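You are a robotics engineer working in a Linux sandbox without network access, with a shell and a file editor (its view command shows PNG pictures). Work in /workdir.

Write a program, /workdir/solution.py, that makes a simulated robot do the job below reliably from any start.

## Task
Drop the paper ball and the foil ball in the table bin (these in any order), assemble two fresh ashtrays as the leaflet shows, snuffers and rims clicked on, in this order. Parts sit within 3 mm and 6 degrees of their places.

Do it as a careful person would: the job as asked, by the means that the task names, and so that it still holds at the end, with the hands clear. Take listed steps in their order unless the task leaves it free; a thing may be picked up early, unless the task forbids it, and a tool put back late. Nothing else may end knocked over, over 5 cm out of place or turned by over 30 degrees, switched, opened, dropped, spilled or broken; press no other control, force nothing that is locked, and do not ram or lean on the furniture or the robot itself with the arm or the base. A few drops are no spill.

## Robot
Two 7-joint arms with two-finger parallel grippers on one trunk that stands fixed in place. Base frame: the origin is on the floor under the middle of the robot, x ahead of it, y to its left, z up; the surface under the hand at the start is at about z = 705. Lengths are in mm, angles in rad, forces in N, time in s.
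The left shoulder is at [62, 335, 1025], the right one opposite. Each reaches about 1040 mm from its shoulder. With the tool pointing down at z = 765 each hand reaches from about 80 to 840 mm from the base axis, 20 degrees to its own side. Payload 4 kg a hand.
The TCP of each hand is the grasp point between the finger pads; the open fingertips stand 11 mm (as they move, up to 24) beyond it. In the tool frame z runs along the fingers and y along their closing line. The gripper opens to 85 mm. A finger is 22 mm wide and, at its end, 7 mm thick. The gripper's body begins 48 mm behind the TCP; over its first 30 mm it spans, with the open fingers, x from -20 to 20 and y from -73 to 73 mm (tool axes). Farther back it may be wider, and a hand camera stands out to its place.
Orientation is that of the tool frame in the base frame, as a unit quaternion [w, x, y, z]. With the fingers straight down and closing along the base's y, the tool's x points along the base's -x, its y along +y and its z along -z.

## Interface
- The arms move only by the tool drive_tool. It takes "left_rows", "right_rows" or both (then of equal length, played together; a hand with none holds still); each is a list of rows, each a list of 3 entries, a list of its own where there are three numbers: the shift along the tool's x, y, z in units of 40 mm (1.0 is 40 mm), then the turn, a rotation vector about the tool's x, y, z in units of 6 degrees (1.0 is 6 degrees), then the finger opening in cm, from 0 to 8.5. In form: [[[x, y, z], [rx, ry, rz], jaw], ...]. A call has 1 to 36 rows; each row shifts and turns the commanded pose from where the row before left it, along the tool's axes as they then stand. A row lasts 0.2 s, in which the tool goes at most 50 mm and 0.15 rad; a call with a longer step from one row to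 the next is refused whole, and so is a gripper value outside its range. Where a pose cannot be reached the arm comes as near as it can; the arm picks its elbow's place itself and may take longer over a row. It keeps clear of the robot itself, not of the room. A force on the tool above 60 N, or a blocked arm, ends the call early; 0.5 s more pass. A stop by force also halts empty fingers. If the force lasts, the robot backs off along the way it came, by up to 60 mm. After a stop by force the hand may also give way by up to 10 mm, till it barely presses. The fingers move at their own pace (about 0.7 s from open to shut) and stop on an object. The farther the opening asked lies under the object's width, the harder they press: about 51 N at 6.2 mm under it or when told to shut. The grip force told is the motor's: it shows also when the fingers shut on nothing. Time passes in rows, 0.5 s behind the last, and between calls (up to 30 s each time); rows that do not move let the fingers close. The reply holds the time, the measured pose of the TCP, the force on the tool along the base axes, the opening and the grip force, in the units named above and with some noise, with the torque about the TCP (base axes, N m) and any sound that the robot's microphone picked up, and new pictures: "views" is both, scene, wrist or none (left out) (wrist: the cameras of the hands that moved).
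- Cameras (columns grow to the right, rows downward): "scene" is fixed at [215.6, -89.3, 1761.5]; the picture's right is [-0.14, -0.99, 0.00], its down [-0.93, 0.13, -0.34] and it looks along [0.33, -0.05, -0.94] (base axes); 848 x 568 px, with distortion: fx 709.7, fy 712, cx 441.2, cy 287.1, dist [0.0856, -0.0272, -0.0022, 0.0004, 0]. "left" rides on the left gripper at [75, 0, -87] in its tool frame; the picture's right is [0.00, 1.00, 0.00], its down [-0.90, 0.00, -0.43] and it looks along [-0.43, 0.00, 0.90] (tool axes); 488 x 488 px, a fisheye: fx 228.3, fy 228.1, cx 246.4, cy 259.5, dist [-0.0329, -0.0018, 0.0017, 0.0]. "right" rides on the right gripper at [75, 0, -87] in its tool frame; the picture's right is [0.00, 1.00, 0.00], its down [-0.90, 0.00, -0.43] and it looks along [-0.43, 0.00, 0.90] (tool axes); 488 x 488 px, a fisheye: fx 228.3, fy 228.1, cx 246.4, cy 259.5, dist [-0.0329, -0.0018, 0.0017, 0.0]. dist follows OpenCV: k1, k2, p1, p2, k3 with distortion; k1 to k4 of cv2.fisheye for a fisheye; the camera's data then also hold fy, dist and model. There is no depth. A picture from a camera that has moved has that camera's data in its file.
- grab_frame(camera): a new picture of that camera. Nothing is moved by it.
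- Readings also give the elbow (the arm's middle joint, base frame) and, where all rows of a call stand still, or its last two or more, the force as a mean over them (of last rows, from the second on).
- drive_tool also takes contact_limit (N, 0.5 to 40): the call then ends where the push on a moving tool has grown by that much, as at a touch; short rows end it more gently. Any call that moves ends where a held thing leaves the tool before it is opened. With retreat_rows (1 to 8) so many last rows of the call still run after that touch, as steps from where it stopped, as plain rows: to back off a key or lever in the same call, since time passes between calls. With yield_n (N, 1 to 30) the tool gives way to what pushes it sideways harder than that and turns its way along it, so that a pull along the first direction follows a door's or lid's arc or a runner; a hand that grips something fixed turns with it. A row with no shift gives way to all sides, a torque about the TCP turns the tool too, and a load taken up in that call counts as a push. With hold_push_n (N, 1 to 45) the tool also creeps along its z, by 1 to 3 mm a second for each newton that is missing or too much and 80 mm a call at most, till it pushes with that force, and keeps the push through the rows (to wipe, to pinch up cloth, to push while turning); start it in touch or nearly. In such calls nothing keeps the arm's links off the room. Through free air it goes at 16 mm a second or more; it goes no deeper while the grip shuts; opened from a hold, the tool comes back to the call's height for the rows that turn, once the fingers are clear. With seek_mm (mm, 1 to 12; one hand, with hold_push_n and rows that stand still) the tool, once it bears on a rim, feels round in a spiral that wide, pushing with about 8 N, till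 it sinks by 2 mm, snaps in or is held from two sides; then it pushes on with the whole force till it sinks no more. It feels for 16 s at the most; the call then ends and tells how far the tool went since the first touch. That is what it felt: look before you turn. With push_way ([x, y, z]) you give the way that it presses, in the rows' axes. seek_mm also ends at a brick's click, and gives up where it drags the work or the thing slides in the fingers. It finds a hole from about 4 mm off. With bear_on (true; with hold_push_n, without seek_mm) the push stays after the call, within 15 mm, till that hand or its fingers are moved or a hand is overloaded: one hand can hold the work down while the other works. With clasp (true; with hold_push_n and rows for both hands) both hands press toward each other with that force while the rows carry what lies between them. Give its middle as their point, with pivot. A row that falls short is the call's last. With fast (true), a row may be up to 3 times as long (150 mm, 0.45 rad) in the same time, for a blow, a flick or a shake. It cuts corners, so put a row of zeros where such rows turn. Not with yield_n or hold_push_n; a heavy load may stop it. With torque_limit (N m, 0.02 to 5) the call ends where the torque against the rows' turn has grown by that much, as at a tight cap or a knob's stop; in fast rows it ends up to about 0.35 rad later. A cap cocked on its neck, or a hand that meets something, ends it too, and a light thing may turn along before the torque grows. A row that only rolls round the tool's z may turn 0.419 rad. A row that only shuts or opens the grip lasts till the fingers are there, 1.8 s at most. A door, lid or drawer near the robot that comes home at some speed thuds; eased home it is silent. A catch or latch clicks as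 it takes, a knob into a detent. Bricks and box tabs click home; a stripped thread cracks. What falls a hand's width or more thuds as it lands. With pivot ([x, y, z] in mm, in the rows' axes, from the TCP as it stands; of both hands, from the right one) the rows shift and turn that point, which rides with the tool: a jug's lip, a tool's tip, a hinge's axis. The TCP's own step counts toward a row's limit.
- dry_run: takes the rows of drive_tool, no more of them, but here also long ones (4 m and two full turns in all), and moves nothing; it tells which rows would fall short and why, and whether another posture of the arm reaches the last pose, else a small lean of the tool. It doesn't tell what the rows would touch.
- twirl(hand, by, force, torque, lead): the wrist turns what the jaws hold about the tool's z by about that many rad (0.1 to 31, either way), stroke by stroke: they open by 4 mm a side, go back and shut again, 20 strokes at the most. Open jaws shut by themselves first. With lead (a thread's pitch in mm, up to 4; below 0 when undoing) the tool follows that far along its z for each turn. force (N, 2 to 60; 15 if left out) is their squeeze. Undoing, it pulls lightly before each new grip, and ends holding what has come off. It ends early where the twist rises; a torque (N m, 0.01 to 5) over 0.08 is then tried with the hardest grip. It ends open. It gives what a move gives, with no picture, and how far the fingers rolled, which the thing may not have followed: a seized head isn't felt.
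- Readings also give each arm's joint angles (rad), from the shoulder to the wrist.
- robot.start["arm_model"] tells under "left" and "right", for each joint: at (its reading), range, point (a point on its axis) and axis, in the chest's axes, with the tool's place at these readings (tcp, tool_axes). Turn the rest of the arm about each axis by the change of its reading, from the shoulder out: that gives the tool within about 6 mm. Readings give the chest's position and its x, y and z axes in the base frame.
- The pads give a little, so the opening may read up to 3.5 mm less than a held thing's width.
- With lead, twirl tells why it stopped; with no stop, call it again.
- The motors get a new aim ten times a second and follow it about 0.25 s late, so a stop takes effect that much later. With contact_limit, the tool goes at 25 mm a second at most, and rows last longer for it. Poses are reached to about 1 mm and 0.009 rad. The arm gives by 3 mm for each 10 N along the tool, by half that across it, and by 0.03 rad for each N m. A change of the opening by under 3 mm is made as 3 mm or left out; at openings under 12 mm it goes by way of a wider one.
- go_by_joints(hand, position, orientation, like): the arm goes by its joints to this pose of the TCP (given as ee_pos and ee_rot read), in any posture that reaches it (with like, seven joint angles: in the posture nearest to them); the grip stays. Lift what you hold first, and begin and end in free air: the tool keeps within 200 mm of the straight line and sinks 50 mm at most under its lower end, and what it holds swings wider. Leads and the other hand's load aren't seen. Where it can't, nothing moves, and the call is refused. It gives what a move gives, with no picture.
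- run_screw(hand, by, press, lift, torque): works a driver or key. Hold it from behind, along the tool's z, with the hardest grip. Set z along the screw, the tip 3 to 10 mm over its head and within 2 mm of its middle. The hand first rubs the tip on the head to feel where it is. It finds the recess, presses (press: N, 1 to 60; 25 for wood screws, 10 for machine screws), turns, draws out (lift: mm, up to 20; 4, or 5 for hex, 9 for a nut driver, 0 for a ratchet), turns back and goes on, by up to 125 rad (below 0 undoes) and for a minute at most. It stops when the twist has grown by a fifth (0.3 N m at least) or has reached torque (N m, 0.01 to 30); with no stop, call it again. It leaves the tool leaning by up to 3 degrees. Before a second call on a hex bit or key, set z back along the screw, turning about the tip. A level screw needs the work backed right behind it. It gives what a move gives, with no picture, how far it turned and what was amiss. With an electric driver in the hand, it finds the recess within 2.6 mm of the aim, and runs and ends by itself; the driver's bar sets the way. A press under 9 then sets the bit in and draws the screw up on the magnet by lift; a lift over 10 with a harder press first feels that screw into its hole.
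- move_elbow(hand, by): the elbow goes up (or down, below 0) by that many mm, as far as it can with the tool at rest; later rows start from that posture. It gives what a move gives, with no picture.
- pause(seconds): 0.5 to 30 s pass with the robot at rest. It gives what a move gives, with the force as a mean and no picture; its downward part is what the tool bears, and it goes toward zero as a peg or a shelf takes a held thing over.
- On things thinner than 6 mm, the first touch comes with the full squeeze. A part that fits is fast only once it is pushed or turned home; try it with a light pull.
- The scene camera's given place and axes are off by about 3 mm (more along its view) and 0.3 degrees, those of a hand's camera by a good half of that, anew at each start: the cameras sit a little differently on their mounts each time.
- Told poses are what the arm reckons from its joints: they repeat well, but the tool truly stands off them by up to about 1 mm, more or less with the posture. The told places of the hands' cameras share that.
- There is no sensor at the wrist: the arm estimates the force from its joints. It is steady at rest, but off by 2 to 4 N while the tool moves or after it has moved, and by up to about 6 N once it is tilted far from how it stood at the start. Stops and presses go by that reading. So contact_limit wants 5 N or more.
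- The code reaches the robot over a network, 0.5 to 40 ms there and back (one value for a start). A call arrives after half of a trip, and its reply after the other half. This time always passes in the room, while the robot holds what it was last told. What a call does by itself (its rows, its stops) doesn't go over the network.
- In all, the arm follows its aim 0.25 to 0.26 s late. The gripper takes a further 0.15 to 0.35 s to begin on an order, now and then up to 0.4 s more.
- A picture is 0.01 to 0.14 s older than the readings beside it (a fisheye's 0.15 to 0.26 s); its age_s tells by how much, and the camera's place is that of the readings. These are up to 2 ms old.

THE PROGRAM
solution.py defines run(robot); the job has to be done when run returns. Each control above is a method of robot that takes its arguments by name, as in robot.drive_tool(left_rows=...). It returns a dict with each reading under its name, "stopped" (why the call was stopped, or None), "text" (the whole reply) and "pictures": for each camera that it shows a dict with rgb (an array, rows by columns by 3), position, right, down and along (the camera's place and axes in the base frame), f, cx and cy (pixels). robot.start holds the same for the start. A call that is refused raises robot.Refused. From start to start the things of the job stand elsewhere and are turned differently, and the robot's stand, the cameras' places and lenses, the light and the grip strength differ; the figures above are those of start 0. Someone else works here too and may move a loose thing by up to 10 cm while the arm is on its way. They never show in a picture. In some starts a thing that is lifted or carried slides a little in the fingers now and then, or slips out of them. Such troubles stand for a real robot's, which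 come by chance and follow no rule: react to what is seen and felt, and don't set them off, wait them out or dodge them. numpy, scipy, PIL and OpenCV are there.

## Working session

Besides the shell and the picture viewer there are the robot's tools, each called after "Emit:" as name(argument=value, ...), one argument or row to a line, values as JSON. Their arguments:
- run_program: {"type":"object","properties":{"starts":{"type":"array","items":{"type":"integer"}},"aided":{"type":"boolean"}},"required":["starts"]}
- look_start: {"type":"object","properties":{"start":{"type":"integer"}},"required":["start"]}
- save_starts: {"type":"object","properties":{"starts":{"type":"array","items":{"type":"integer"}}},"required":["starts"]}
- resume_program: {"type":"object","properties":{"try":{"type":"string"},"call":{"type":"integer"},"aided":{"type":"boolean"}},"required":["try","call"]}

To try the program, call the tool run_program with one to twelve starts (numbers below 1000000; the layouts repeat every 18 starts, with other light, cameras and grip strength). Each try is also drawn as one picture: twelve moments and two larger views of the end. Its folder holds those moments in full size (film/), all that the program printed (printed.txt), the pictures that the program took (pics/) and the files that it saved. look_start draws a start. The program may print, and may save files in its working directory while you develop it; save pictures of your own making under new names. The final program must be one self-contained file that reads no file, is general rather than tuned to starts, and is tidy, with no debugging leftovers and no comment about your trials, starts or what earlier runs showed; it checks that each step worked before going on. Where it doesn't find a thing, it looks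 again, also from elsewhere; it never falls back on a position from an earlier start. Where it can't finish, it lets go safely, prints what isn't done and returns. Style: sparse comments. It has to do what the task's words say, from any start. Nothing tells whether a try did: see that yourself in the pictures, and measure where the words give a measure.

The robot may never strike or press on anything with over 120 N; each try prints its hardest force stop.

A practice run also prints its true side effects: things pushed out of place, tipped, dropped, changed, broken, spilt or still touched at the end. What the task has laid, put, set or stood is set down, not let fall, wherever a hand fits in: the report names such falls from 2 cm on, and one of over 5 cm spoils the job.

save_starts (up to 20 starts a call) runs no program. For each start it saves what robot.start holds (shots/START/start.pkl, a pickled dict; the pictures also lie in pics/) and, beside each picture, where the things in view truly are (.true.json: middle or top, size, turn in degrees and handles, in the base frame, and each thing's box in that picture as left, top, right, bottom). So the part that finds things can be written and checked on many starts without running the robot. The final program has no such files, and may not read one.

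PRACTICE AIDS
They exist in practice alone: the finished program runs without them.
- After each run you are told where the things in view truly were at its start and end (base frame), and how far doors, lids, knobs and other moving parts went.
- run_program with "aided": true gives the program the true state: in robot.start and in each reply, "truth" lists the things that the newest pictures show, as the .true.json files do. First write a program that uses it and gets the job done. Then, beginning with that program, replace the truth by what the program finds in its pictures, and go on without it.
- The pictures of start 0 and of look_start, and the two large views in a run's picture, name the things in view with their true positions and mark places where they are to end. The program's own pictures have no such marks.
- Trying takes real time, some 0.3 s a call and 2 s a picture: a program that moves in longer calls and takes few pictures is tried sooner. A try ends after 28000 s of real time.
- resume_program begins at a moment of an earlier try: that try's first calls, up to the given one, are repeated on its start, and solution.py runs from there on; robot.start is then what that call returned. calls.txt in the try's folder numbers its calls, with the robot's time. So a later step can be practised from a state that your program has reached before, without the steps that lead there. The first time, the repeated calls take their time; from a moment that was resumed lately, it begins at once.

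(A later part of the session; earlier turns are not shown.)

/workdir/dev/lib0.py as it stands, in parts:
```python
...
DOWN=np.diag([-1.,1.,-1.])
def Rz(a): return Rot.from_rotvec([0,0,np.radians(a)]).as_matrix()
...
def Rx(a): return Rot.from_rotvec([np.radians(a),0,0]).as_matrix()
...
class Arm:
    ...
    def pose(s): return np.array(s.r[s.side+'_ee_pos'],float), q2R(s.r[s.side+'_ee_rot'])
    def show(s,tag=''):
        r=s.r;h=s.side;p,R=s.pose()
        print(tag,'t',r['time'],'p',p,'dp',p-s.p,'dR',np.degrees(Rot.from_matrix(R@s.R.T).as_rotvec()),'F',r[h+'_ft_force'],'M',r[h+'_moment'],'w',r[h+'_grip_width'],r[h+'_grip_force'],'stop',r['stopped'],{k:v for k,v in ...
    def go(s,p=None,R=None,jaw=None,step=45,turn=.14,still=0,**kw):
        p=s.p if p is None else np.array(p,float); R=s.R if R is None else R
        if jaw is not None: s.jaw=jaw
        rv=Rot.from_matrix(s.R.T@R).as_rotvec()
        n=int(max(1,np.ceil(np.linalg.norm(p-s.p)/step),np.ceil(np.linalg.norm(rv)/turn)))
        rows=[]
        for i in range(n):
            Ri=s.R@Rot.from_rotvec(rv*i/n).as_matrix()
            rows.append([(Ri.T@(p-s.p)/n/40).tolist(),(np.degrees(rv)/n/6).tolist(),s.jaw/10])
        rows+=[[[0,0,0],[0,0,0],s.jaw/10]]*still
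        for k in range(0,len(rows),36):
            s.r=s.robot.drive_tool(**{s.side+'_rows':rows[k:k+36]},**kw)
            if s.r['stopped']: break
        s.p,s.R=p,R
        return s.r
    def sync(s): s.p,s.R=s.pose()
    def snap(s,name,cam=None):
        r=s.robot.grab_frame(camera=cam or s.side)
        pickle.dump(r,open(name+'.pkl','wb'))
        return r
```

```bash
cd /workdir; ls -R runs/002_start0 | head -70; cut -c1-900 runs/002_start0/printed.txt | head -60; cat runs/002_start0/calls.txt | cut -c1-150 | head -5
```

```text
runs/002_start0:
calls.txt
dish_top.pkl
film
film.png
grate_top.pkl
leaflet.pkl
liner_top.pkl
pics
printed.txt
rim_top.pkl
scene.pkl
side_a.pkl
snuf_a.pkl
snuf_b.pkl
snuf_c.pkl
solution.py
stand_top.pkl

runs/002_start0/film:
00_0s.png
01_6s.png
02_6s.png
03_12s.png
04_18s.png
05_28s.png
06_28s.png
07_34s.png
08_41s.png
09_41s.png
10_41s.png
11_41s.png

runs/002_start0/pics:
000_left.json
000_left.png
000_right.json
000_right.png
000_scene.json
000_scene.png
004_right.json
004_right.png
006_right.json
006_right.png
008_right.json
008_right.png
010_right.json
010_right.png
013_right.json
013_right.png
016_right.json
016_right.png
020_right.json
020_right.png
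022_right.json
022_right.png
026_right.json
026_right.png
031_right.json
031_right.png
034_scene.json
034_scene.png
/workdir/runs/002_start0 ['.link', 'solution.py', 'printed.txt', 'pics'] True
[{'name': 'ashtray stand', 'centre': [493.0, -90.0, 716.0], 'size': [226.0, 114.0, 23.0], 'yaw': -81.0, 'tilt': 0, 'foot_top_z': [705.0, 728.0]}]
 t 3.6 p [349.3 450.3 999.4] dp [-0.7  0.3 -0.6] dR [-0.34 -0.11 -0.11] F [0.7, 1.1, -1.5] M [0.06, 0.09, -0.02] w 85.3 0.1 stop None {}
 t 6.0 p [ 559.5 -302.7  789.8] dp [-0.5 -0.7 -0.2] dR [ 0.    0.23 -0.11] F [-0.3, -0.7, 0.9] M [0.14, -0.13, -0.06] w 85.3 0.0 stop None {}
dict_keys(['stopped', 'text', 'taken', 'truth', 'pictures']) taken
 t 7.5 p [ 559.9 -434.7  769.5] dp [-0.1 -0.7 -0.5] dR [ 0.    0.11 -0.11] F [-1.5, 0.3, -0.2] M [0.11, -0.1, 0.0] w 85.3 0.1 stop None {}
 t 8.7 p [ 469.6 -434.4  770.4] dp [-0.4 -0.4  0.4] dR [ 0.    0.   -0.11] F [0.0, 0.0, 0.3] M [0.15, -0.12, -0.03] w 85.3 0.0 stop None {}
 t 10.0 p [ 469.8 -301.8  789.7] dp [-0.2  0.2 -0.3] dR [-0.11  0.11 -0.11] F [-0.3, -0.6, 0.4] M [0.12, -0.12, -0.08] w 85.3 0.1 stop None {}
 t 11.7 p [ 529.6 -140.2  789.6] dp [-0.4 -0.2 -0.4] dR [ 0.    0.23 -0.11] F [-0.9, 0.3, 0.0] M [-0.06, -0.17, 0.14] w 85.3 0.1 stop None {}
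 t 14.8 p [ 739.4 -150.1  879.7] dp [-0.6 -0.1 -0.3] dR [-0.06  0.18 -0.25] F [0.6, 0.5, 0.0] M [0.03, -0.07, -0.15] w 85.3 0.0 stop None {}
 t 20.4 p [ 517.  -530.1  754.9] dp [ 0.  -0.1 -0.1] dR [-0.11  0.23  0.11] F [-1.5, -0.1, 1.1] M [-0.04, -0.37, 0.19] w 85.3 0.0 stop None {}
 t 22.7 p [ 514.6 -529.1  754.7] dp [-2.4  0.9 -0.3] dR [ -0.    -0.17 -60.82] F [-0.1, -0.3, 0.6] M [0.23, 0.02, 0.05] w 85.3 0.0 stop None {}
[2.044, -1.676, 1.354, 1.707, 1.649, 1.798, 3.061]
 t 27.8 p [ 515.1 -529.1  754.7] dp [-1.9  0.9 -0.3] dR [ -0.4   -0.29 -60.74] F [-0.6, -0.3, 0.6] M [0.09, -0.04, 0.07] w 85.3 0.1 stop None {}
[2.032, -1.59, 1.463, 1.707, 1.581, 1.686, 0.089]
 t 31.1 p [ 514.7 -529.3  755.2] dp [-2.3  0.7  0.2] dR [ -0.24  -0.12 -61.1 ] F [-0.2, 0.7, 0.0] M [0.04, 0.02, 0.12] w 85.3 0.1 stop None {}
[2.03, -1.58, 1.473, 1.703, 1.569, 1.672, -1.641]
 t 38.9 p [ 568.4 -296.5  744.7] dp [228.4  73.5  -0.3] dR [ -0.38  -0.55 -60.68] F [-0.3, -0.1, 0.5] M [0.03, -0.09, -0.04] w 85.3 0.1 stop None {}
 t 41.0 p [ 478.5 -299.2  999.2] dp [178.5 150.8  -0.8] dR [ -0.48  -0.6  -60.83] F [0.7, 0.1, -0.5] M [0.09, 0.07, 0.01] w 85.3 0.2 stop None {}
{'stopped': None, 'text': 'right hand would fall short: row 2 (row 2: joint 4 at its end (1 is at the shoulder); short by 395.0 mm and 0.0 rad; no clear posture reaches the last pose from here)', 'right hand would fall short': 'row 2 (row 2: joint 4 at its end (1 is at the shoulder); short by 395.0 mm and 0.0 rad; no clear posture reaches the last pose from here)', 'truth': [{'name': 'paper ball', 'centre': [677.0, -50.0, 720.0], 'size': [28.0, 26.0, 23.0], 'yaw': -92.0, 'tilt': 0, 'foot_top_z': [709.0, 732.0]}, {'name': 'table bin', 'centre': [683.0, -288.0, 755.0], 'size': [112.0, 109.0, 100.0], 'yaw': -87.0, 'tilt': 0, 'foot_top_z':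 [705.0, 805.0]}, {'name': 'foil ball', 'centre': [643.0, -178.0, 716.0], 'size': [28.0, 26.0, 23.0], 'yaw': -17.0, 'tilt': 0, 'foot_top_z': [705.0, 728.0]}, {'name': 'ashtray stand', 'centre': [493.0, -90.0, 716.0], 'size': [226.0, 114.0, 23.0], 'yaw': -81
1 3.6 s drive_tool
2 6.0 s drive_tool
3 6.0 s grab_frame
4 7.5 s drive_tool
5 7.5 s grab_frame
```

```bash
cd /workdir; cat > dev/v.py <<'E'
import pickle,sys,numpy as np,cv2
def pic(f):
    if f.endswith('.pkl'):
        r=pickle.load(open(f,'rb')); return list(r['pictures'].values())[0]
    import json
    d=json.load(open(f[:-4]+'.json')); d={k:(np.array(v) if isinstance(v,list) else v) for k,v in d.items()}
    d['rgb']=cv2.imread(f)[...,::-1].copy(); return d
def mont(ims,out,cols=2,gamma=1.0):
    h=max(i.shape[0] for i in ims);w=max(i.shape[1] for i in ims)
    rows=(len(ims)+cols-1)//cols
    M=np.zeros((rows*h,cols*w,3),np.uint8)
    for k,i in enumerate(ims):
        if i.ndim==2:i=np.dstack([i]*3)
        M[k//cols*h:k//cols*h+i.shape[0],k%cols*w:k%cols*w+i.shape[1]]=np.clip(i,0,255)
    M=(255*(M/255.)**gamma).astype(np.uint8)
    cv2.imwrite(out,M[...,::-1])
def crop(im,x0,y0,x1,y1,s): return cv2.resize(im[y0:y1,x0:x1],None,fx=s,fy=s,interpolation=cv2.INTER_CUBIC)
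E
cd dev; python3 -c "
from v import *
d='../runs/002_start0/'
mont([crop(pic(d+n+'.pkl')['rgb'],126,130,366,370,3) for n in ['liner_top','grate_top','rim_top','dish_top']],'../view/a.png',2,0.7)
mont([crop(pic(d+n+'.pkl')['rgb'],0,0,488,488,1.5) for n in ['stand_top','leaflet','snuf_a','snuf_c']],'../view/b.png',2,0.7)
"
```

```text
(no output)
```

View /workdir/view/a.png

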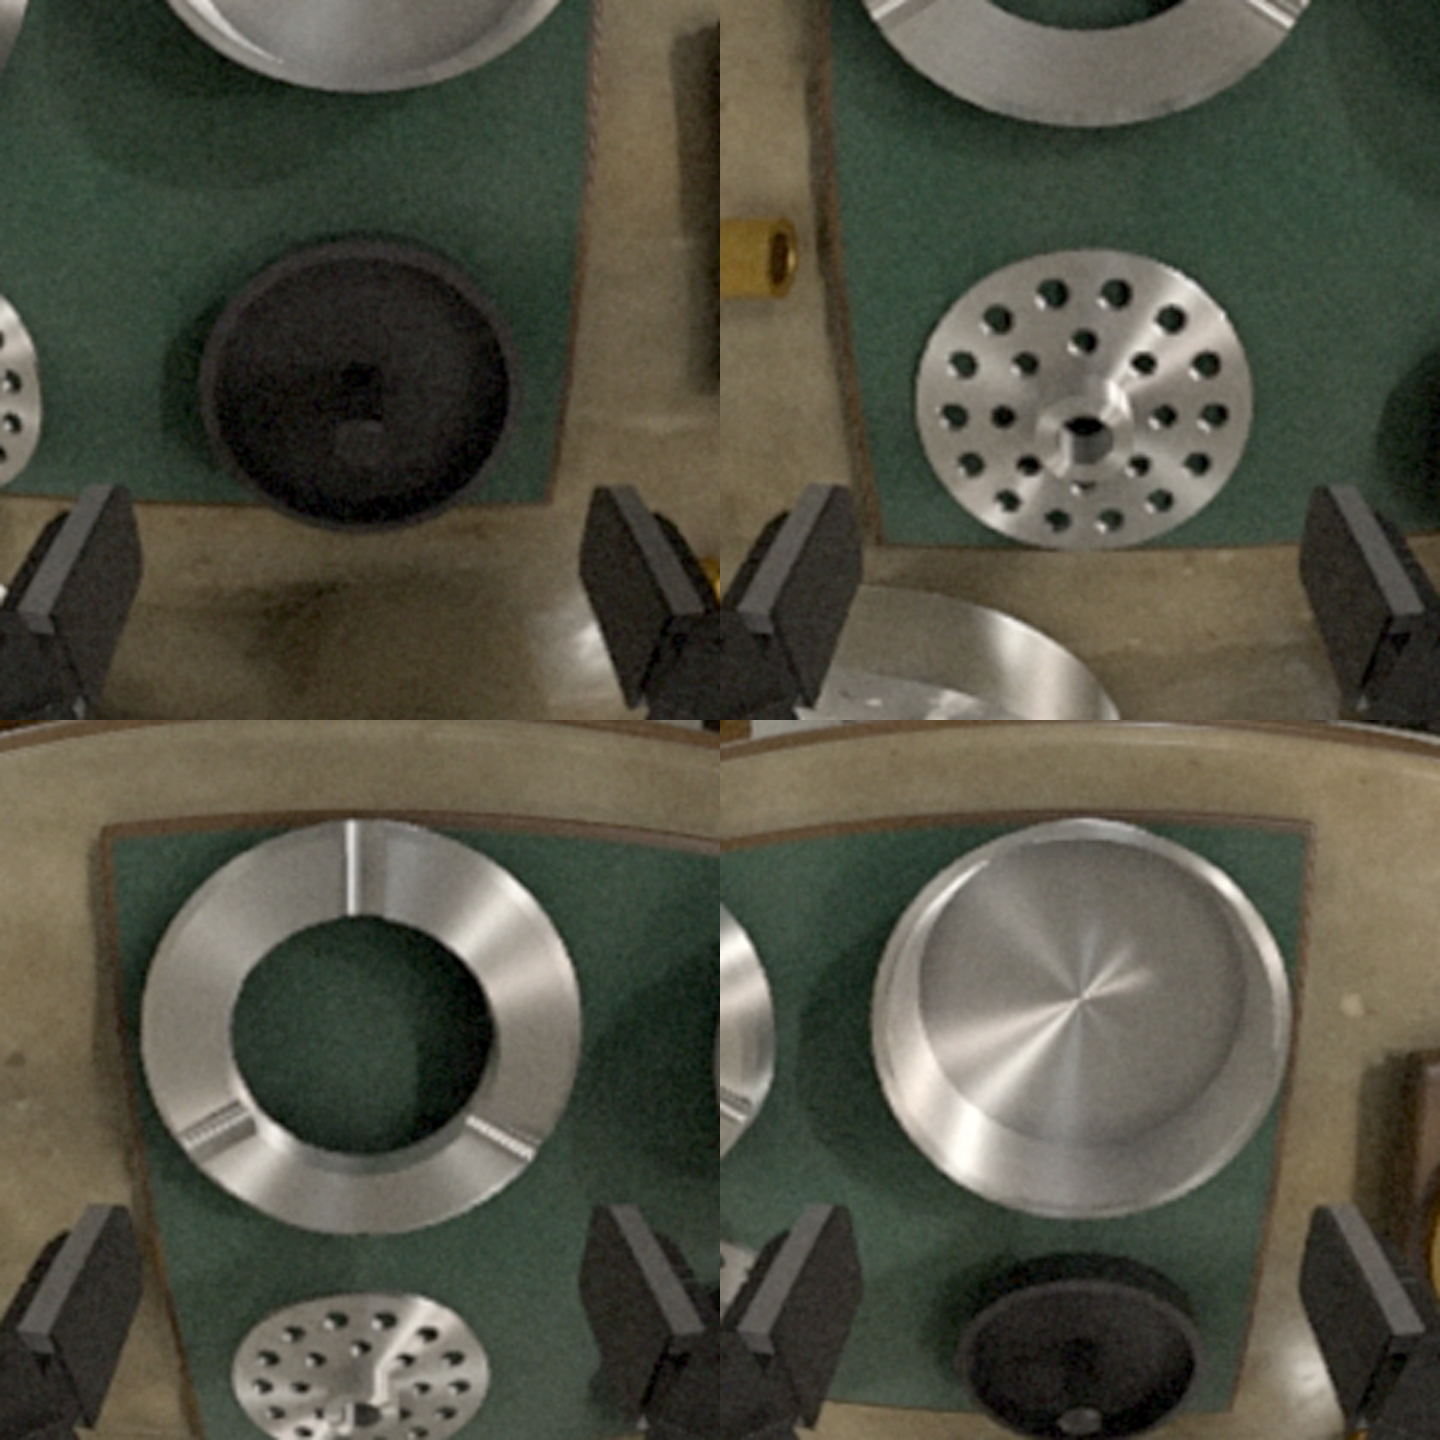

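View /workdir/view/b.png

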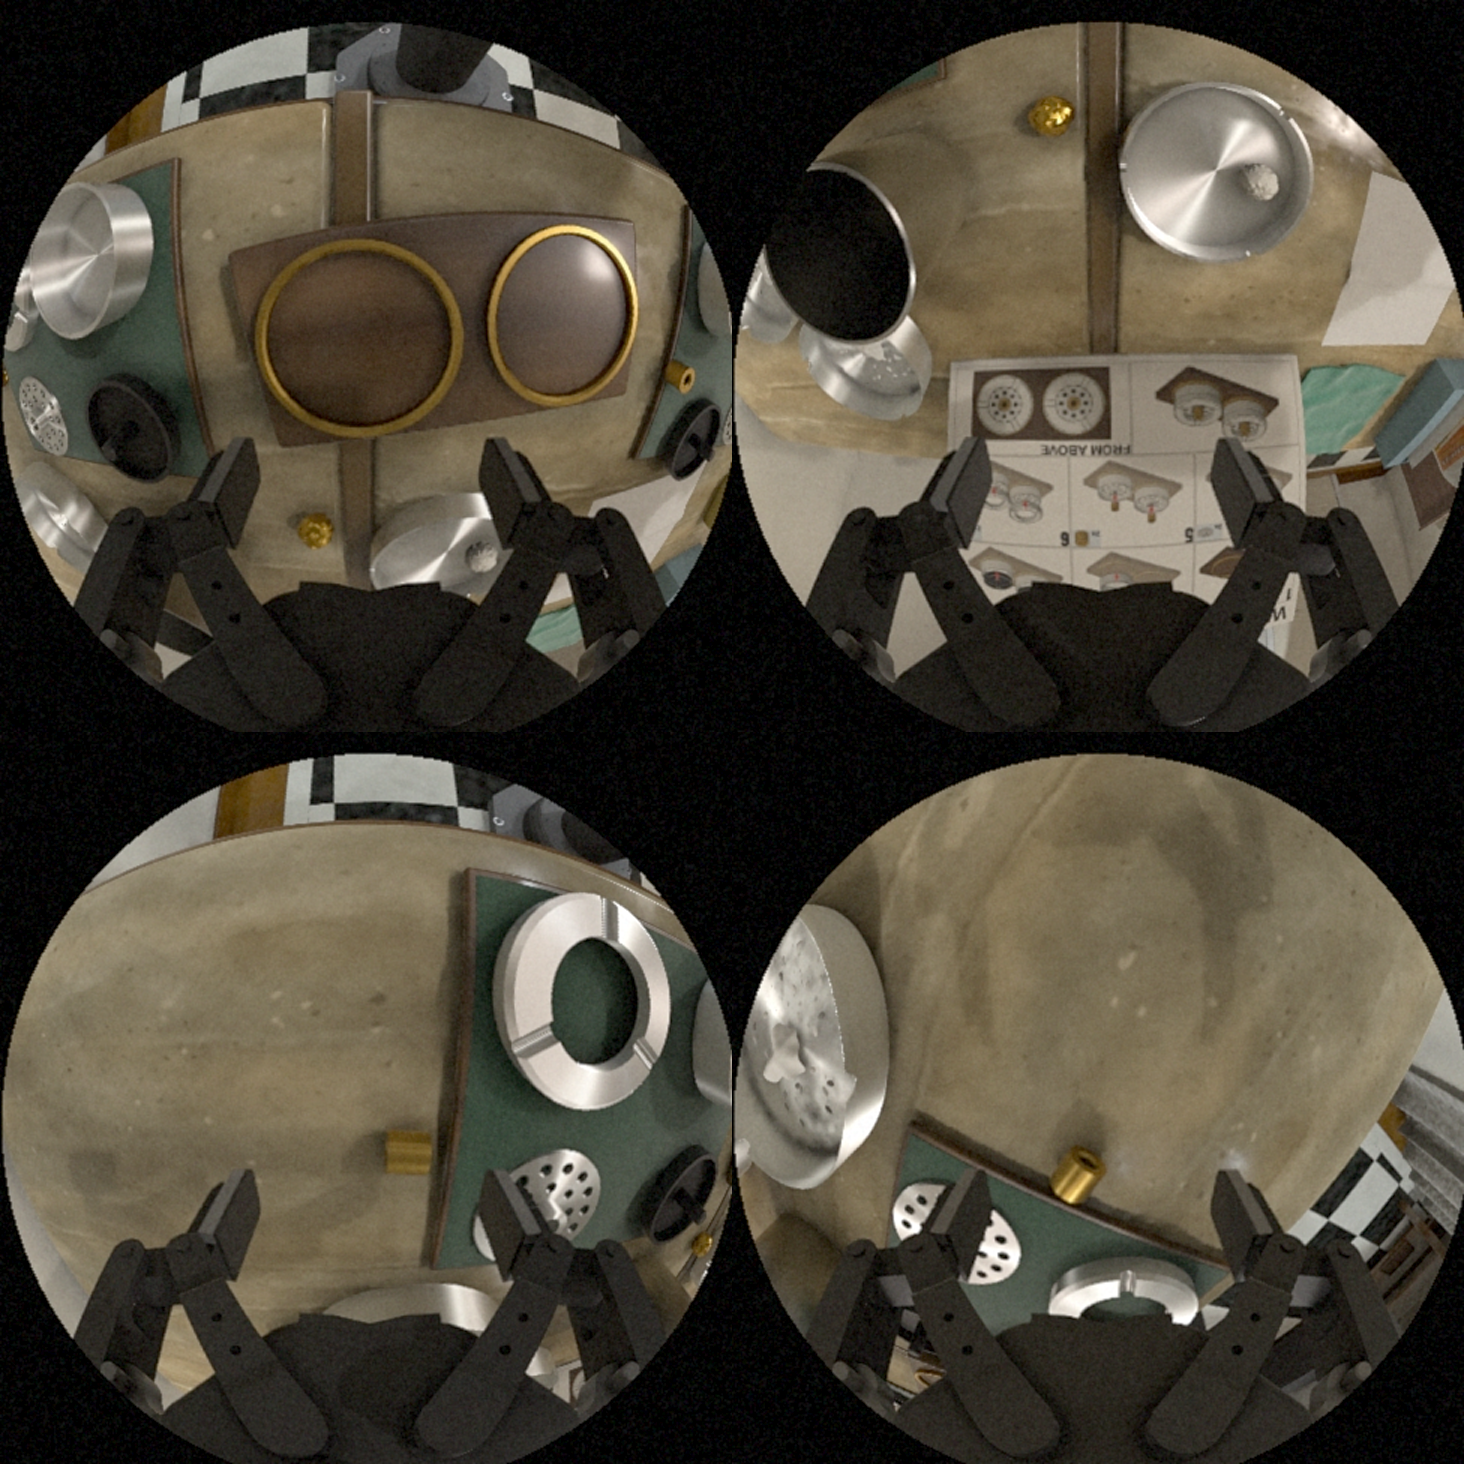

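```bash
cd /workdir/dev; cat > cam.py <<'E'
import numpy as np, cv2
def project(c,P):
    d=np.asarray(P,float)-c['position']
    x,y,z=d@c['right'],d@c['down'],d@c['along']
    k=c['dist']
    if c['model']=='fisheye':
        r=np.hypot(x,y)+1e-9;t=np.arctan2(r,z);t2=t*t
        s=t*(1+t2*(k[0]+t2*(k[1]+t2*(k[2]+t2*k[3]))))/r
        u,v=x*s,y*s
    else:
        x,y=x/z,y/z;r2=x*x+y*y;s=1+r2*(k[0]+r2*(k[1]+r2*k[4]))
        u=x*s+2*k[2]*x*y+k[3]*(r2+2*x*x);v=y*s+k[2]*(r2+2*y*y)+2*k[3]*x*y
    return np.stack([c['cx']+c['f']*u,c['cy']+c['fy']*v],-1)
def sample(c,P):
    uv=project(c,P).astype(np.float32)
    return cv2.remap(c['rgb'],uv[...,0],uv[...,1],cv2.INTER_CUBIC)
def plane(c,o,half,res,ex=(0,-1,0),ey=(-1,0,0)):
    g=np.arange(-half,half+1e-6,res)
    return sample(c,np.array(o,float)+g[None,:,None]*np.array(ex)+g[:,None,None]*np.array(ey))
def grid(im,res,step=10):
    im=im.copy();n=im.shape[0];c=n//2
    for k in range(-20,21):
        q=int(round(c+k*step/res))
        if 0<=q<n: im[q,::4]=(255,0,255) if k else (0,255,255);im[::4,q]=(255,0,255) if k else (0,255,255)
    return im
E
python3 -c "
from v import *
from cam import *
d='../runs/002_start0/'
P=lambda n:pic(d+n+'.pkl')
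r=.2
ims=[grid(plane(P('liner_top'),[558,-302,733],55,r),r),grid(plane(P('grate_top'),[558,-434,716],55,r),r),grid(plane(P('rim_top'),[443,-434,727],55,r),r),grid(plane(P('dish_top'),[440,-302,747],55,r),r),grid(plane(P('stand_top'),[501.5,-143,728],55,r),r),
grid(plane(P('grate_top'),[517,-504,714.6],13.75,.05,(1,0,0),(0,0,-1)),.05,5),grid(plane(P('snuf_c'),[517,-522,714.6],13.75,.05,(1,0,0),(0,0,-1)),.05,5),grid(plane(P('stand_top'),[515,87,731],13.75,.05),.05,5),
crop(P('leaflet')['rgb'][::-1,::-1],228,180,338,255,5)]
mont(ims,'../view/a.png',3,0.7)
import pickle
for s in range(18):
    d=pickle.load(open(f'../shots/{s}/start.pkl','rb'))
    print(s,d['left_ee_pos'],np.round(d['left_joint angles'],1),d['right_ee_pos'],np.round(d['right_joint angles'],1),d['left_ee_rot'][1:3],d['pictures']['left']['f'],d['pictures']['left']['rgb'].shape[:2])
"
```

```text
0 [452.0, 82.4, 1084.5] [ 0.3  0.4 -0.4  1.3  0.1  1.5  2.5] [425.8, -338.4, 1105.7] [ 2.1 -0.6  1.3  1.6  0.6  1.7  2.4] [0.001, 1.0] 228.3 (488, 488)
1 [444.0, 116.9, 1102.6] [ 0.2  0.4 -0.5  1.3  0.2  1.5  2.5] [453.5, -299.8, 1069.6] [-0.8  0.6 -1.5  1.5  0.6  1.6  2.5] [0.001, 1.0] 228.3 (488, 488)
2 [450.9, 304.0, 1086.6] [-0.8  0.4 -1.3  1.5  0.4  1.5  2.7] [504.5, -201.8, 1056.7] [-0.3  0.5 -1.   1.3  0.4  1.5  2.5] [0.0, 1.0] 228.3 (488, 488)
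3 [456.2, 59.0, 1017.4] [ 0.4  0.4 -0.3  1.4  0.1  1.3  2.4] [426.7, -474.2, 1118.0] [ 0.4  0.3  1.   1.4 -0.2  1.6 -2.5] [0.0, 1.0] 228.3 (488, 488)
4 [429.7, 163.7, 1109.8] [-0.1  0.3 -0.8  1.4  0.2  1.5  2.5] [402.8, -221.9, 1118.4] [-0.7  0.4 -1.5  1.5  0.4  1.6  2.4] [0.0, 1.0] 228.3 (488, 488)
5 [541.5, 35.8, 1060.5] [ 0.4  0.7 -0.3  0.9  0.2  1.6  2.5] [522.6, -430.7, 1033.3] [ 0.4  0.5  1.   1.4 -0.5  1.4 -2.5] [0.001, 1.0] 228.3 (488, 488)
6 [445.5, 112.9, 1119.8] [ 0.2  0.3 -0.4  1.2  0.1  1.6  2.5] [460.5, -289.2, 1042.2] [-0.7  0.6 -1.4  1.6  0.6  1.5  2.5] [0.001, 1.0] 228.3 (488, 488)
7 [538.0, 73.8, 1033.6] [ 0.3  0.6 -0.4  1.1  0.2  1.5  2.5] [459.3, -290.1, 1030.9] [-0.7  0.6 -1.4  1.6  0.6  1.5  2.4] [0.002, 1.0] 228.3 (488, 488)
8 [456.4, 61.7, 1126.6] [ 0.5  0.4 -0.2  1.1  0.1  1.6  2.5] [422.8, -400.9, 1065.1] [ 0.7  0.2  1.1  1.7 -0.2  1.4 -2.7] [0.0, 1.0] 228.3 (488, 488)
9 [448.7, 101.9, 1122.5] [ 0.3  0.4 -0.4  1.2  0.1  1.6  2.5] [397.8, -230.9, 1112.1] [-0.7  0.3 -1.3  1.5  0.3  1.5  2.5] [0.001, 1.0] 228.3 (488, 488)
10 [406.2, 215.1, 1121.7] [-0.6  0.4 -1.5  1.5  0.4  1.6  2.4] [513.7, -177.2, 1034.8] [-0.2  0.5 -0.8  1.3  0.4  1.4  2.5] [0.001, 1.0] 228.3 (488, 488)
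11 [432.1, 157.2, 1091.6] [-0.2  0.3 -0.8  1.4  0.3  1.5  2.5] [431.7, -160.6, 1106.7] [-0.   0.3 -0.6  1.4  0.2  1.5  2.6] [0.001, 1.0] 228.3 (488, 488)
12 [451.0, 90.2, 1045.9] [ 0.3  0.4 -0.4  1.4  0.1  1.4  2.5] [464.8, -281.7, 1056.4] [-0.7  0.6 -1.4  1.5  0.6  1.5  2.5] [0.001, 1.0] 228.3 (488, 488)
13 [455.1, 66.7, 1124.4] [ 0.4  0.4 -0.3  1.1  0.1  1.6  2.5] [493.8, -451.6, 1063.7] [ 0.4  0.5  1.1  1.4 -0.4  1.5 -2.5] [0.0, 1.0] 228.3 (488, 488)
14 [449.9, 91.0, 1070.0] [ 0.3  0.4 -0.4  1.3  0.1  1.5  2.5] [456.4, -295.4, 1080.7] [-0.8  0.6 -1.4  1.5  0.5  1.6  2.5] [0.0, 1.0] 228.3 (488, 488)
15 [428.4, 167.8, 1062.5] [-0.3  0.4 -1.1  1.5  0.4  1.4  2.4] [416.6, -194.9, 1103.1] [-0.3  0.3 -0.9  1.5  0.2  1.5  2.6] [0.0, 1.0] 228.3 (488, 488)
16 [431.6, 158.5, 1123.9] [ 0.1  0.3 -0.4  1.3  0.1  1.6  2.6] [405.5, -217.0, 1107.3] [-0.6  0.3 -1.3  1.5  0.3  1.5  2.5] [0.001, 1.0] 228.3 (488, 488)
17 [452.7, 78.9, 1066.2] [ 0.3  0.4 -0.4  1.3  0.2  1.4  2.4] [475.6, -262.1, 1028.2] [-0.6  0.6 -1.2  1.5  0.5  1.4  2.5] [0.001, 1.0] 228.3 (488, 488)
```

View /workdir/view/a.png

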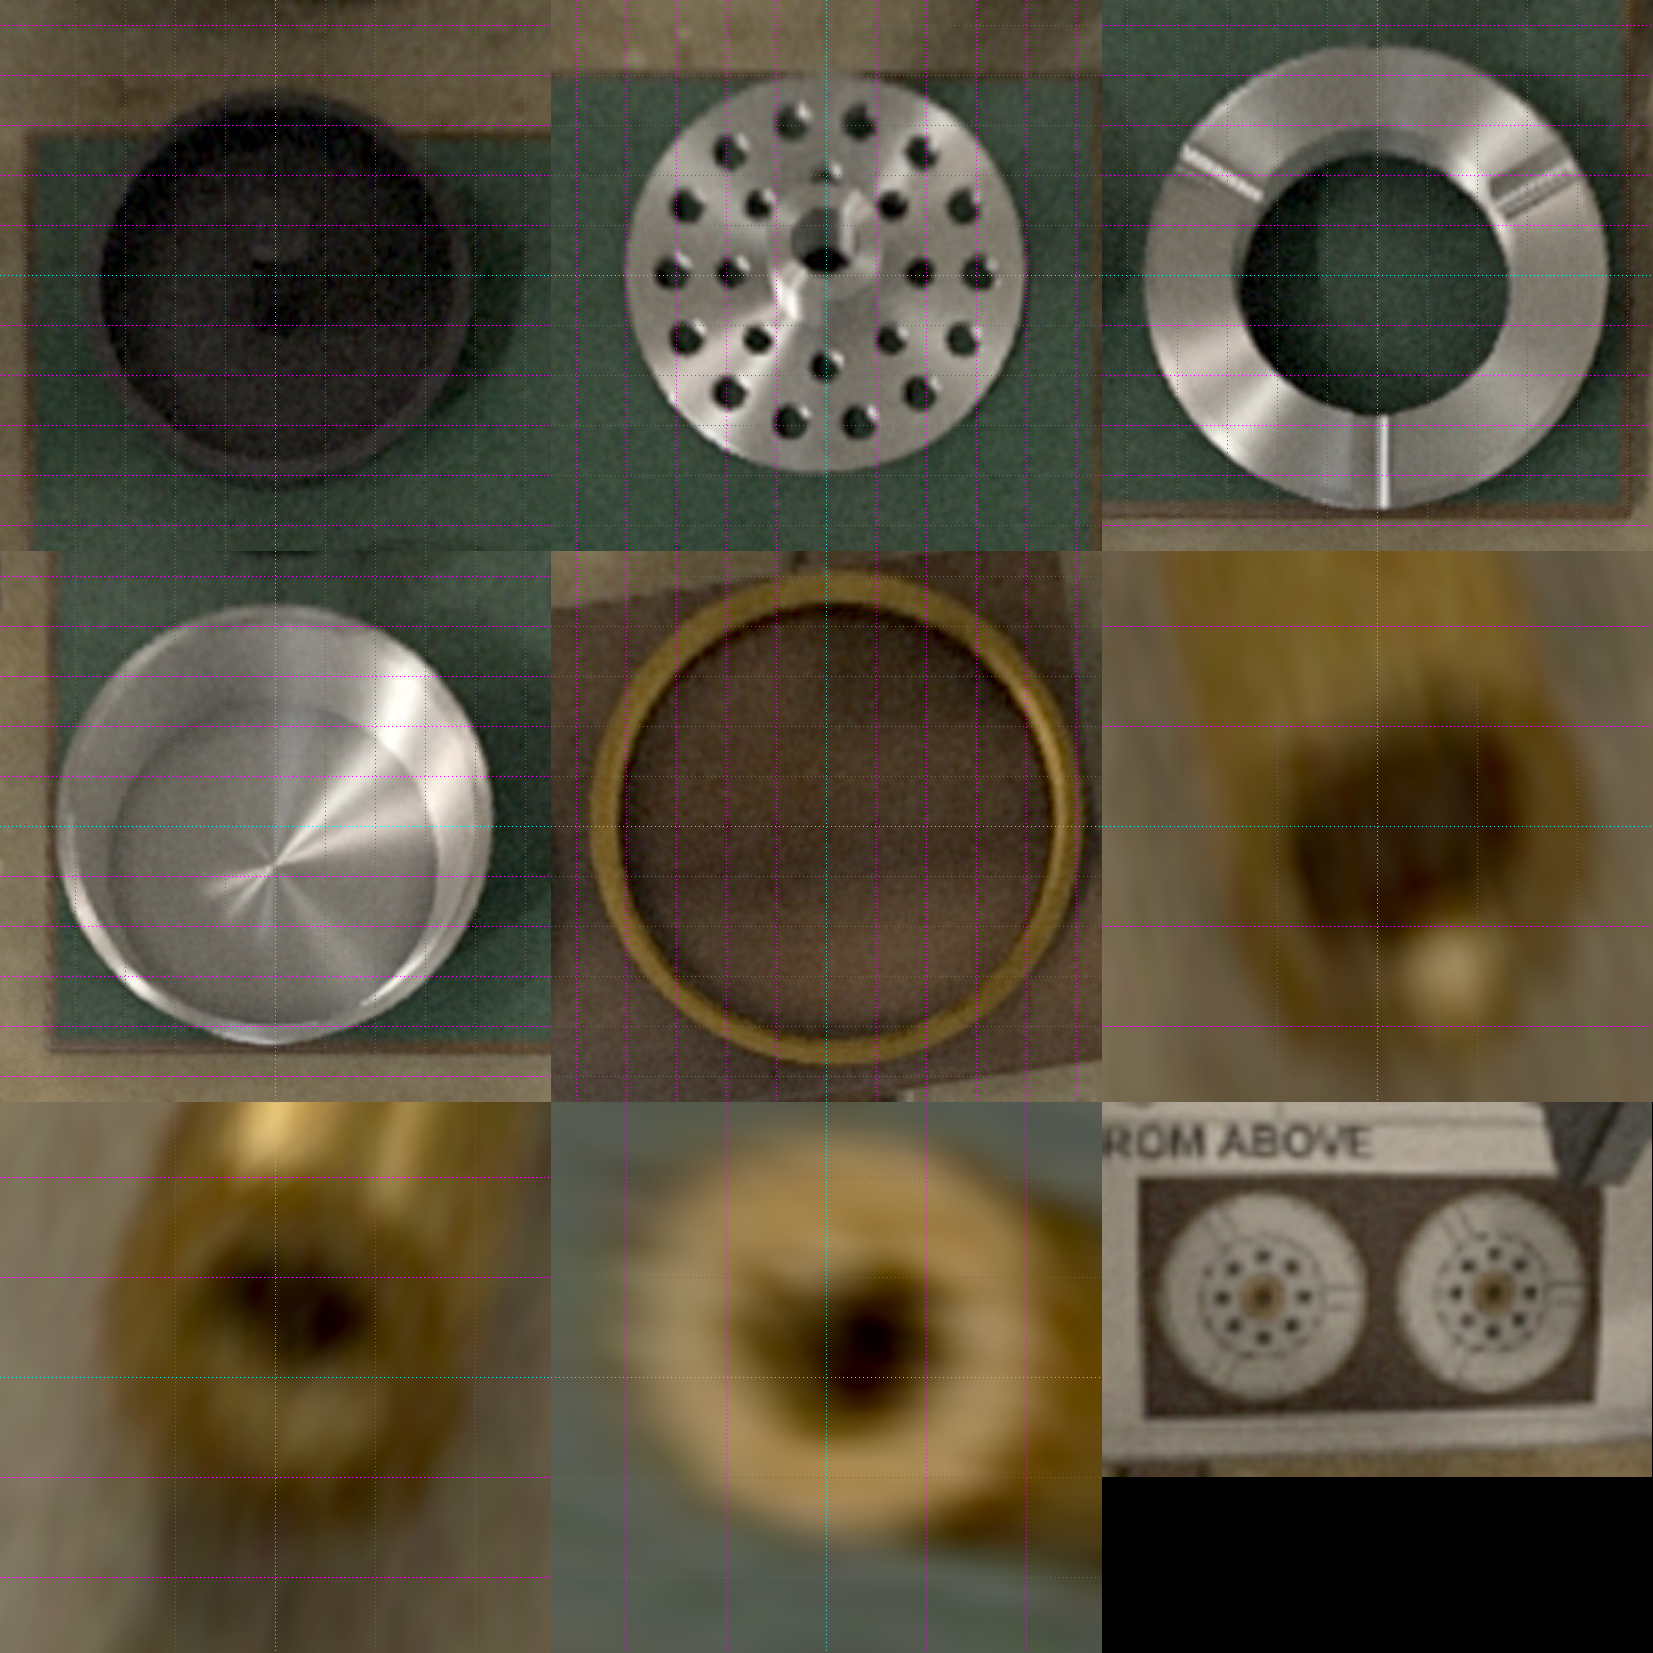

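View /workdir/runs/002_start0/film.png

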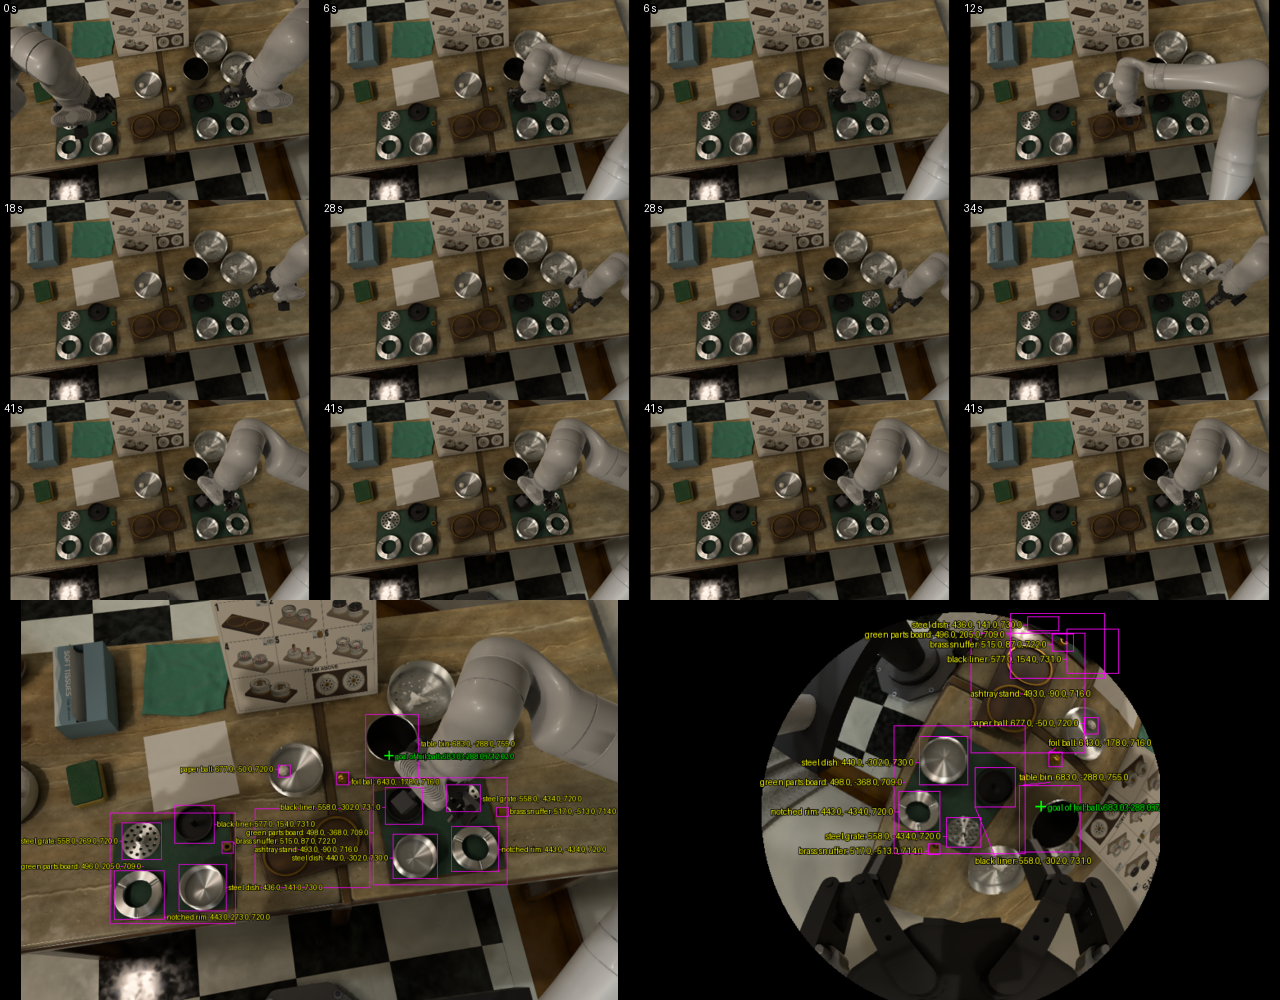

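```bash
cd /workdir; python3 - <<'E'
s=open('dev/lib0.py').read()
s=s.replace("""        p=s.p if p is None else np.array(p,float); R=s.R if R is None else R
""","""        p=s.p if p is None else np.array(p,float); R=s.R if R is None else R
        s.sync()
""")
s+='''
    def grip(s,jaw,**kw):
        s.jaw=jaw
        s.r=s.robot.drive_tool(**{s.side+'_rows':[[[0,0,0],[0,0,0],jaw/10]]*3},**kw); return s.r
    def still(s,n=3,**kw):
        s.r=s.robot.drive_tool(**{s.side+'_rows':[[[0,0,0],[0,0,0],s.jaw/10]]*n},**kw); return s.r
    def joints(s,p,R,like):
        q=Rot.from_matrix(R).as_quat()
        s.r=s.robot.go_by_joints(hand=s.side,position=list(map(float,p)),orientation=[q[3],q[0],q[1],q[2]],like=like); s.p,s.R=np.array(p,float),R
def T(r,name):
    return sorted([t for t in r['truth'] if name in t['name']],key=lambda t:t['centre'][1])
def TT(r,name):
    print('   ',[(t['name'],t['centre'],t['yaw'],t['tilt'],t['foot_top_z']) for t in T(r,name)])
'''
open('dev/lib0.py','w').write(s)
E
cat dev/lib0.py > solution.py; cat >> solution.py <<'E'
def run(robot):
    L=Arm(robot,'left');A=Arm(robot,'right')
    D=Rz(180)@DOWN
    t0=time.time()
    L.joints([450,300,1000],D,[0,.5,0,1.5,0,1.2,0]);L.show();print(L.r['left_joint angles'])
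    A.joints([450,-300,1000],D,[0,.5,0,1.5,0,1.2,0]);A.show();print(A.r['right_joint angles'])
    A.go([500,-130,1000],D);A.show()
    L.go([500,90,1100],Rx(-80)@Rz(90)@D,still=1);L.show();L.snap('hand_side');pickle.dump(A.pose(),open('hand_side_pose.pkl','wb'))
    A.go(R=Rz(90)@D,jaw=20,still=3);L.snap('hand_back');pickle.dump(A.pose(),open('hand_back_pose.pkl','wb'))
    A.go(R=D);A.go(R=Rz(-90)@D,jaw=45,still=3);L.snap('hand_front');pickle.dump(A.pose(),open('hand_front_pose.pkl','wb'))
    L.go([450,400,1000],D)
    A.go([450,-600,800],D)
    for w in (85,65,45,30,20,0):
        A.go([450,-600,740],D,jaw=w,still=4);A.show('pre')
        A.go([450,-600,710],D,step=2,contact_limit=6);A.show('touch %d'%w)
    print(A.r['text'])
    A.go([450,-600,760],D,jaw=85)
    A.go([517,-535,735],Rz(-90)@D,still=1);A.show();A.snap('snuf_top0')
    A.go([517,-530,735],Rx(20)@Rz(-90)@D,still=1);A.show();A.snap('snuf_top1')
    A.go([517,-530,800],D)
    A.go([517,-490,745],Rz(90)@D,still=1);A.show();A.snap('snuf_bot0')
    A.go([517,-490,800],D)
    print(time.time()-t0)
    # dish, inside grip
    c=np.array(T(A.r,'steel dish')[0]['centre'])
    A.go([c[0],c[1],790],D,jaw=50,still=1);A.snap('dish0')
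    A.go([c[0],c[1],755],D,step=15);A.show()
    A.grip(75);A.show('inside');TT(A.r,'steel dish')
    A.go([c[0],c[1],800],D,step=15,still=1);A.show('lift');TT(A.r,'steel dish');A.snap('dish_held')
    st=T(A.r,'stand')[0];a=np.radians(st['yaw']);g=np.array(st['centre'])[:2]+54*np.array([np.cos(a),np.sin(a)])
    A.go([*g,800],D,still=1);A.show();TT(A.r,'steel dish');A.snap('dish_over')
    print(time.time()-t0)
E
```

```text
(no output)
```

Emit:
run_program(
  starts=[0],
  aided=true,
)

```text
start 0: the program ran to its end; ended at 87 s after 41 calls; force stops 0; side effects: dish right is still touched; picture: runs/003_start0/film.png
truly, at the start (base frame, mm): paper ball middle [677.0, -50.0, 720.0], turned -92.0 degrees; table bin middle [683.0, -288.0, 755.0], turned -87.0 degrees; foil ball middle [643.0, -178.0, 716.0], turned -17.0 degrees; ashtray stand middle [493.0, -90.0, 716.0], turned -81.0 degrees; steel dish middle [436.0, 141.0, 730.0], turned -92.0 degrees; black liner middle [577.0, 154.0, 731.0], turned 0.0 degrees; steel grate middle [558.0, 269.0, 720.0], turned -92.0 degrees; steel dish middle [440.0, -302.0, 730.0], turned -90.0 degrees; black liner middle [558.0, -302.0, 731.0], turned -90.0 degrees; steel grate middle [558.0, -434.0, 720.0], turned -90.0 degrees; brass snuffer middle [515.0, 87.0, 722.0], turned 88.0 degrees; notched rim middle [443.0, 273.0, 720.0], turned 178.0 degrees; brass snuffer middle [517.0, -513.0, 714.0], turned -4.0 degrees; notched rim middle [443.0, -434.0, 720.0], turned 180.0 degrees; green parts board middle [496.0, 205.0, 709.0], turned -92.0 degrees; green parts board middle [498.0, -368.0, 709.0], turned -90.0 degrees
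truly, at the end (base frame, mm): paper ball middle [677.0, -50.0, 720.0], turned -92.0 degrees; table bin middle [683.0, -288.0, 755.0], turned -87.0 degrees; foil ball middle [643.0, -178.0, 716.0], turned -17.0 degrees; ashtray stand middle [493.0, -90.0, 716.0], turned -81.0 degrees; steel dish middle [436.0, 141.0, 730.0], turned -92.0 degrees; black liner middle [577.0, 154.0, 731.0], turned 0.0 degrees; steel grate middle [558.0, 269.0, 720.0], turned -92.0 degrees; steel dish middle [499.0, -144.0, 774.0], turned -90.0 degrees; black liner middle [558.0, -302.0, 731.0], turned -90.0 degrees; steel grate middle [558.0, -434.0, 720.0], turned -90.0 degrees; brass snuffer middle [515.0, 87.0, 722.0], turned 88.0 degrees; notched rim middle [443.0, 273.0, 720.0], turned 178.0 degrees; brass snuffer middle [517.0, -513.0, 714.0], turned -4.0 degrees; notched rim middle [443.0, -434.0, 720.0], turned 180.0 degrees; shallow used ashtray middle [676.0, -76.0, 717.0], turned -92.0 degrees; green parts board middle [498.0, -368.0, 709.0], turned -90.0 degrees
"the force on the tool changed by as much as was asked; the commanded pose now lies on the row's line, as far along as the tool got"}
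time: 64.3
left_ee_pos: [449.5, 399.0, 999.2]
left_ee_rot: [0.002, 1.0, 0.001, -0.002]
left_ft_force: [0.8, 1.2, -0.4]
left_moment: [-0.07, 0.18, 0.01]
left_grip_width: 85.3
left_grip_force: 0.0
left_joint angles: [-0.321, 0.267, -0.178, 1.709, 0.047, 1.175, 0.129]
left_elbow: [162.1, 370.0, 1431.0]
right_ee_pos: [450.5, -600.4, 728.6]
right_ee_rot: [0.0, 1.0, 0.001, -0.001]
right_ft_force: [-1.9, -0.5, 2.7]
right_moment: [0.17, -0.27, 0.09]
right_grip_width: 0.0
right_grip_force: 38.6
right_joint angles: [-0.848, 0.881, -0.377, 1.751, 0.52, 0.611, 0.164]
right_elbow: [270.2, -576.2, 1294.1]
right joints allow a turn about the tool's z of: [4.538, -3.491]
chest position: [0.1, 0.2, 1024.9]
chest axes: [[1.0, 0.0, 0.0], [0.0, 1.0, 0.0], [0.0, 0.0, 1.0]]
stopped in row 8 (right hand): the force on the tool changed by as much as was asked; the commanded pose now lies on the row's line, as far along as the tool got
 t 68.7 p [ 516.4 -535.1  735.1] dp [-0.6 -0.1  0.1] dR [ 0.32 -0.16  0.08] F [-1.8, -1.8, 0.9] M [0.27, -0.36, 0.18] w 85.3 0.0 stop None {}
 t 70.1 p [ 517.1 -530.4  735.1] dp [ 0.1 -0.4  0.1] dR [-0.05  0.28 -0.2 ] F [-1.3, -0.7, 0.1] M [0.07, -0.34, 0.08] w 85.3 0.0 stop None {}
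 t 76.2 p [ 517.5 -490.6  745.1] dp [ 0.5 -0.6  0.1] dR [-0.16 -0.16 -0.08] F [-0.9, 0.6, -0.1] M [0.04, -0.2, -0.01] w 85.3 0.1 stop None {}
56.632429122924805
 t 82.1 p [ 439.8 -301.7  754. ] dp [-0.2  0.3 -1. ] dR [0. 0. 0.] F [-1.0, 0.3, 2.3] M [0.04, 0.06, -0.04] w 50.0 0.0 stop None {}
inside t 83.8 p [ 439.6 -301.4  755.6] dp [-0.4  0.6  0.6] dR [-0.   -0.11  0.  ] F [-1.5, -0.1, 5.3] M [0.09, -0.12, -0.12] w 76.2 0.0 stop None {}
    [('steel dish', [438.0, -302.0, 730.0], -90.0, 0, [713.0, 747.0]), ('steel dish', [436.0, 141.0, 730.0], -92.0, 0, [713.0, 747.0])]
lift t 85.2 p [ 440.2 -302.1  799. ] dp [ 0.2 -0.1 -1. ] dR [-0.   -0.11  0.  ] F [-0.8, 0.1, -2.4] M [-0.12, -0.06, 0.16] w 75.5 0.1 stop None {}
    [('steel dish', [439.0, -303.0, 773.0], -90.0, 0, [756.0, 791.0]), ('steel dish', [436.0, 141.0, 730.0], -92.0, 0, [713.0, 747.0])]
 t 86.9 p [ 501.1 -143.2  799.6] dp [-0.35  0.14 -0.4 ] dR [0.11 0.23 0.  ] F [-0.6, 0.1, -1.3] M [0.09, -0.05, -0.1] w 75.5 0.0 stop None {}
    [('steel dish', [499.0, -144.0, 774.0], -90.0, 0, [756.0, 791.0]), ('steel dish', [436.0, 141.0, 730.0], -92.0, 0, [713.0, 747.0])]
65.13903522491455
```

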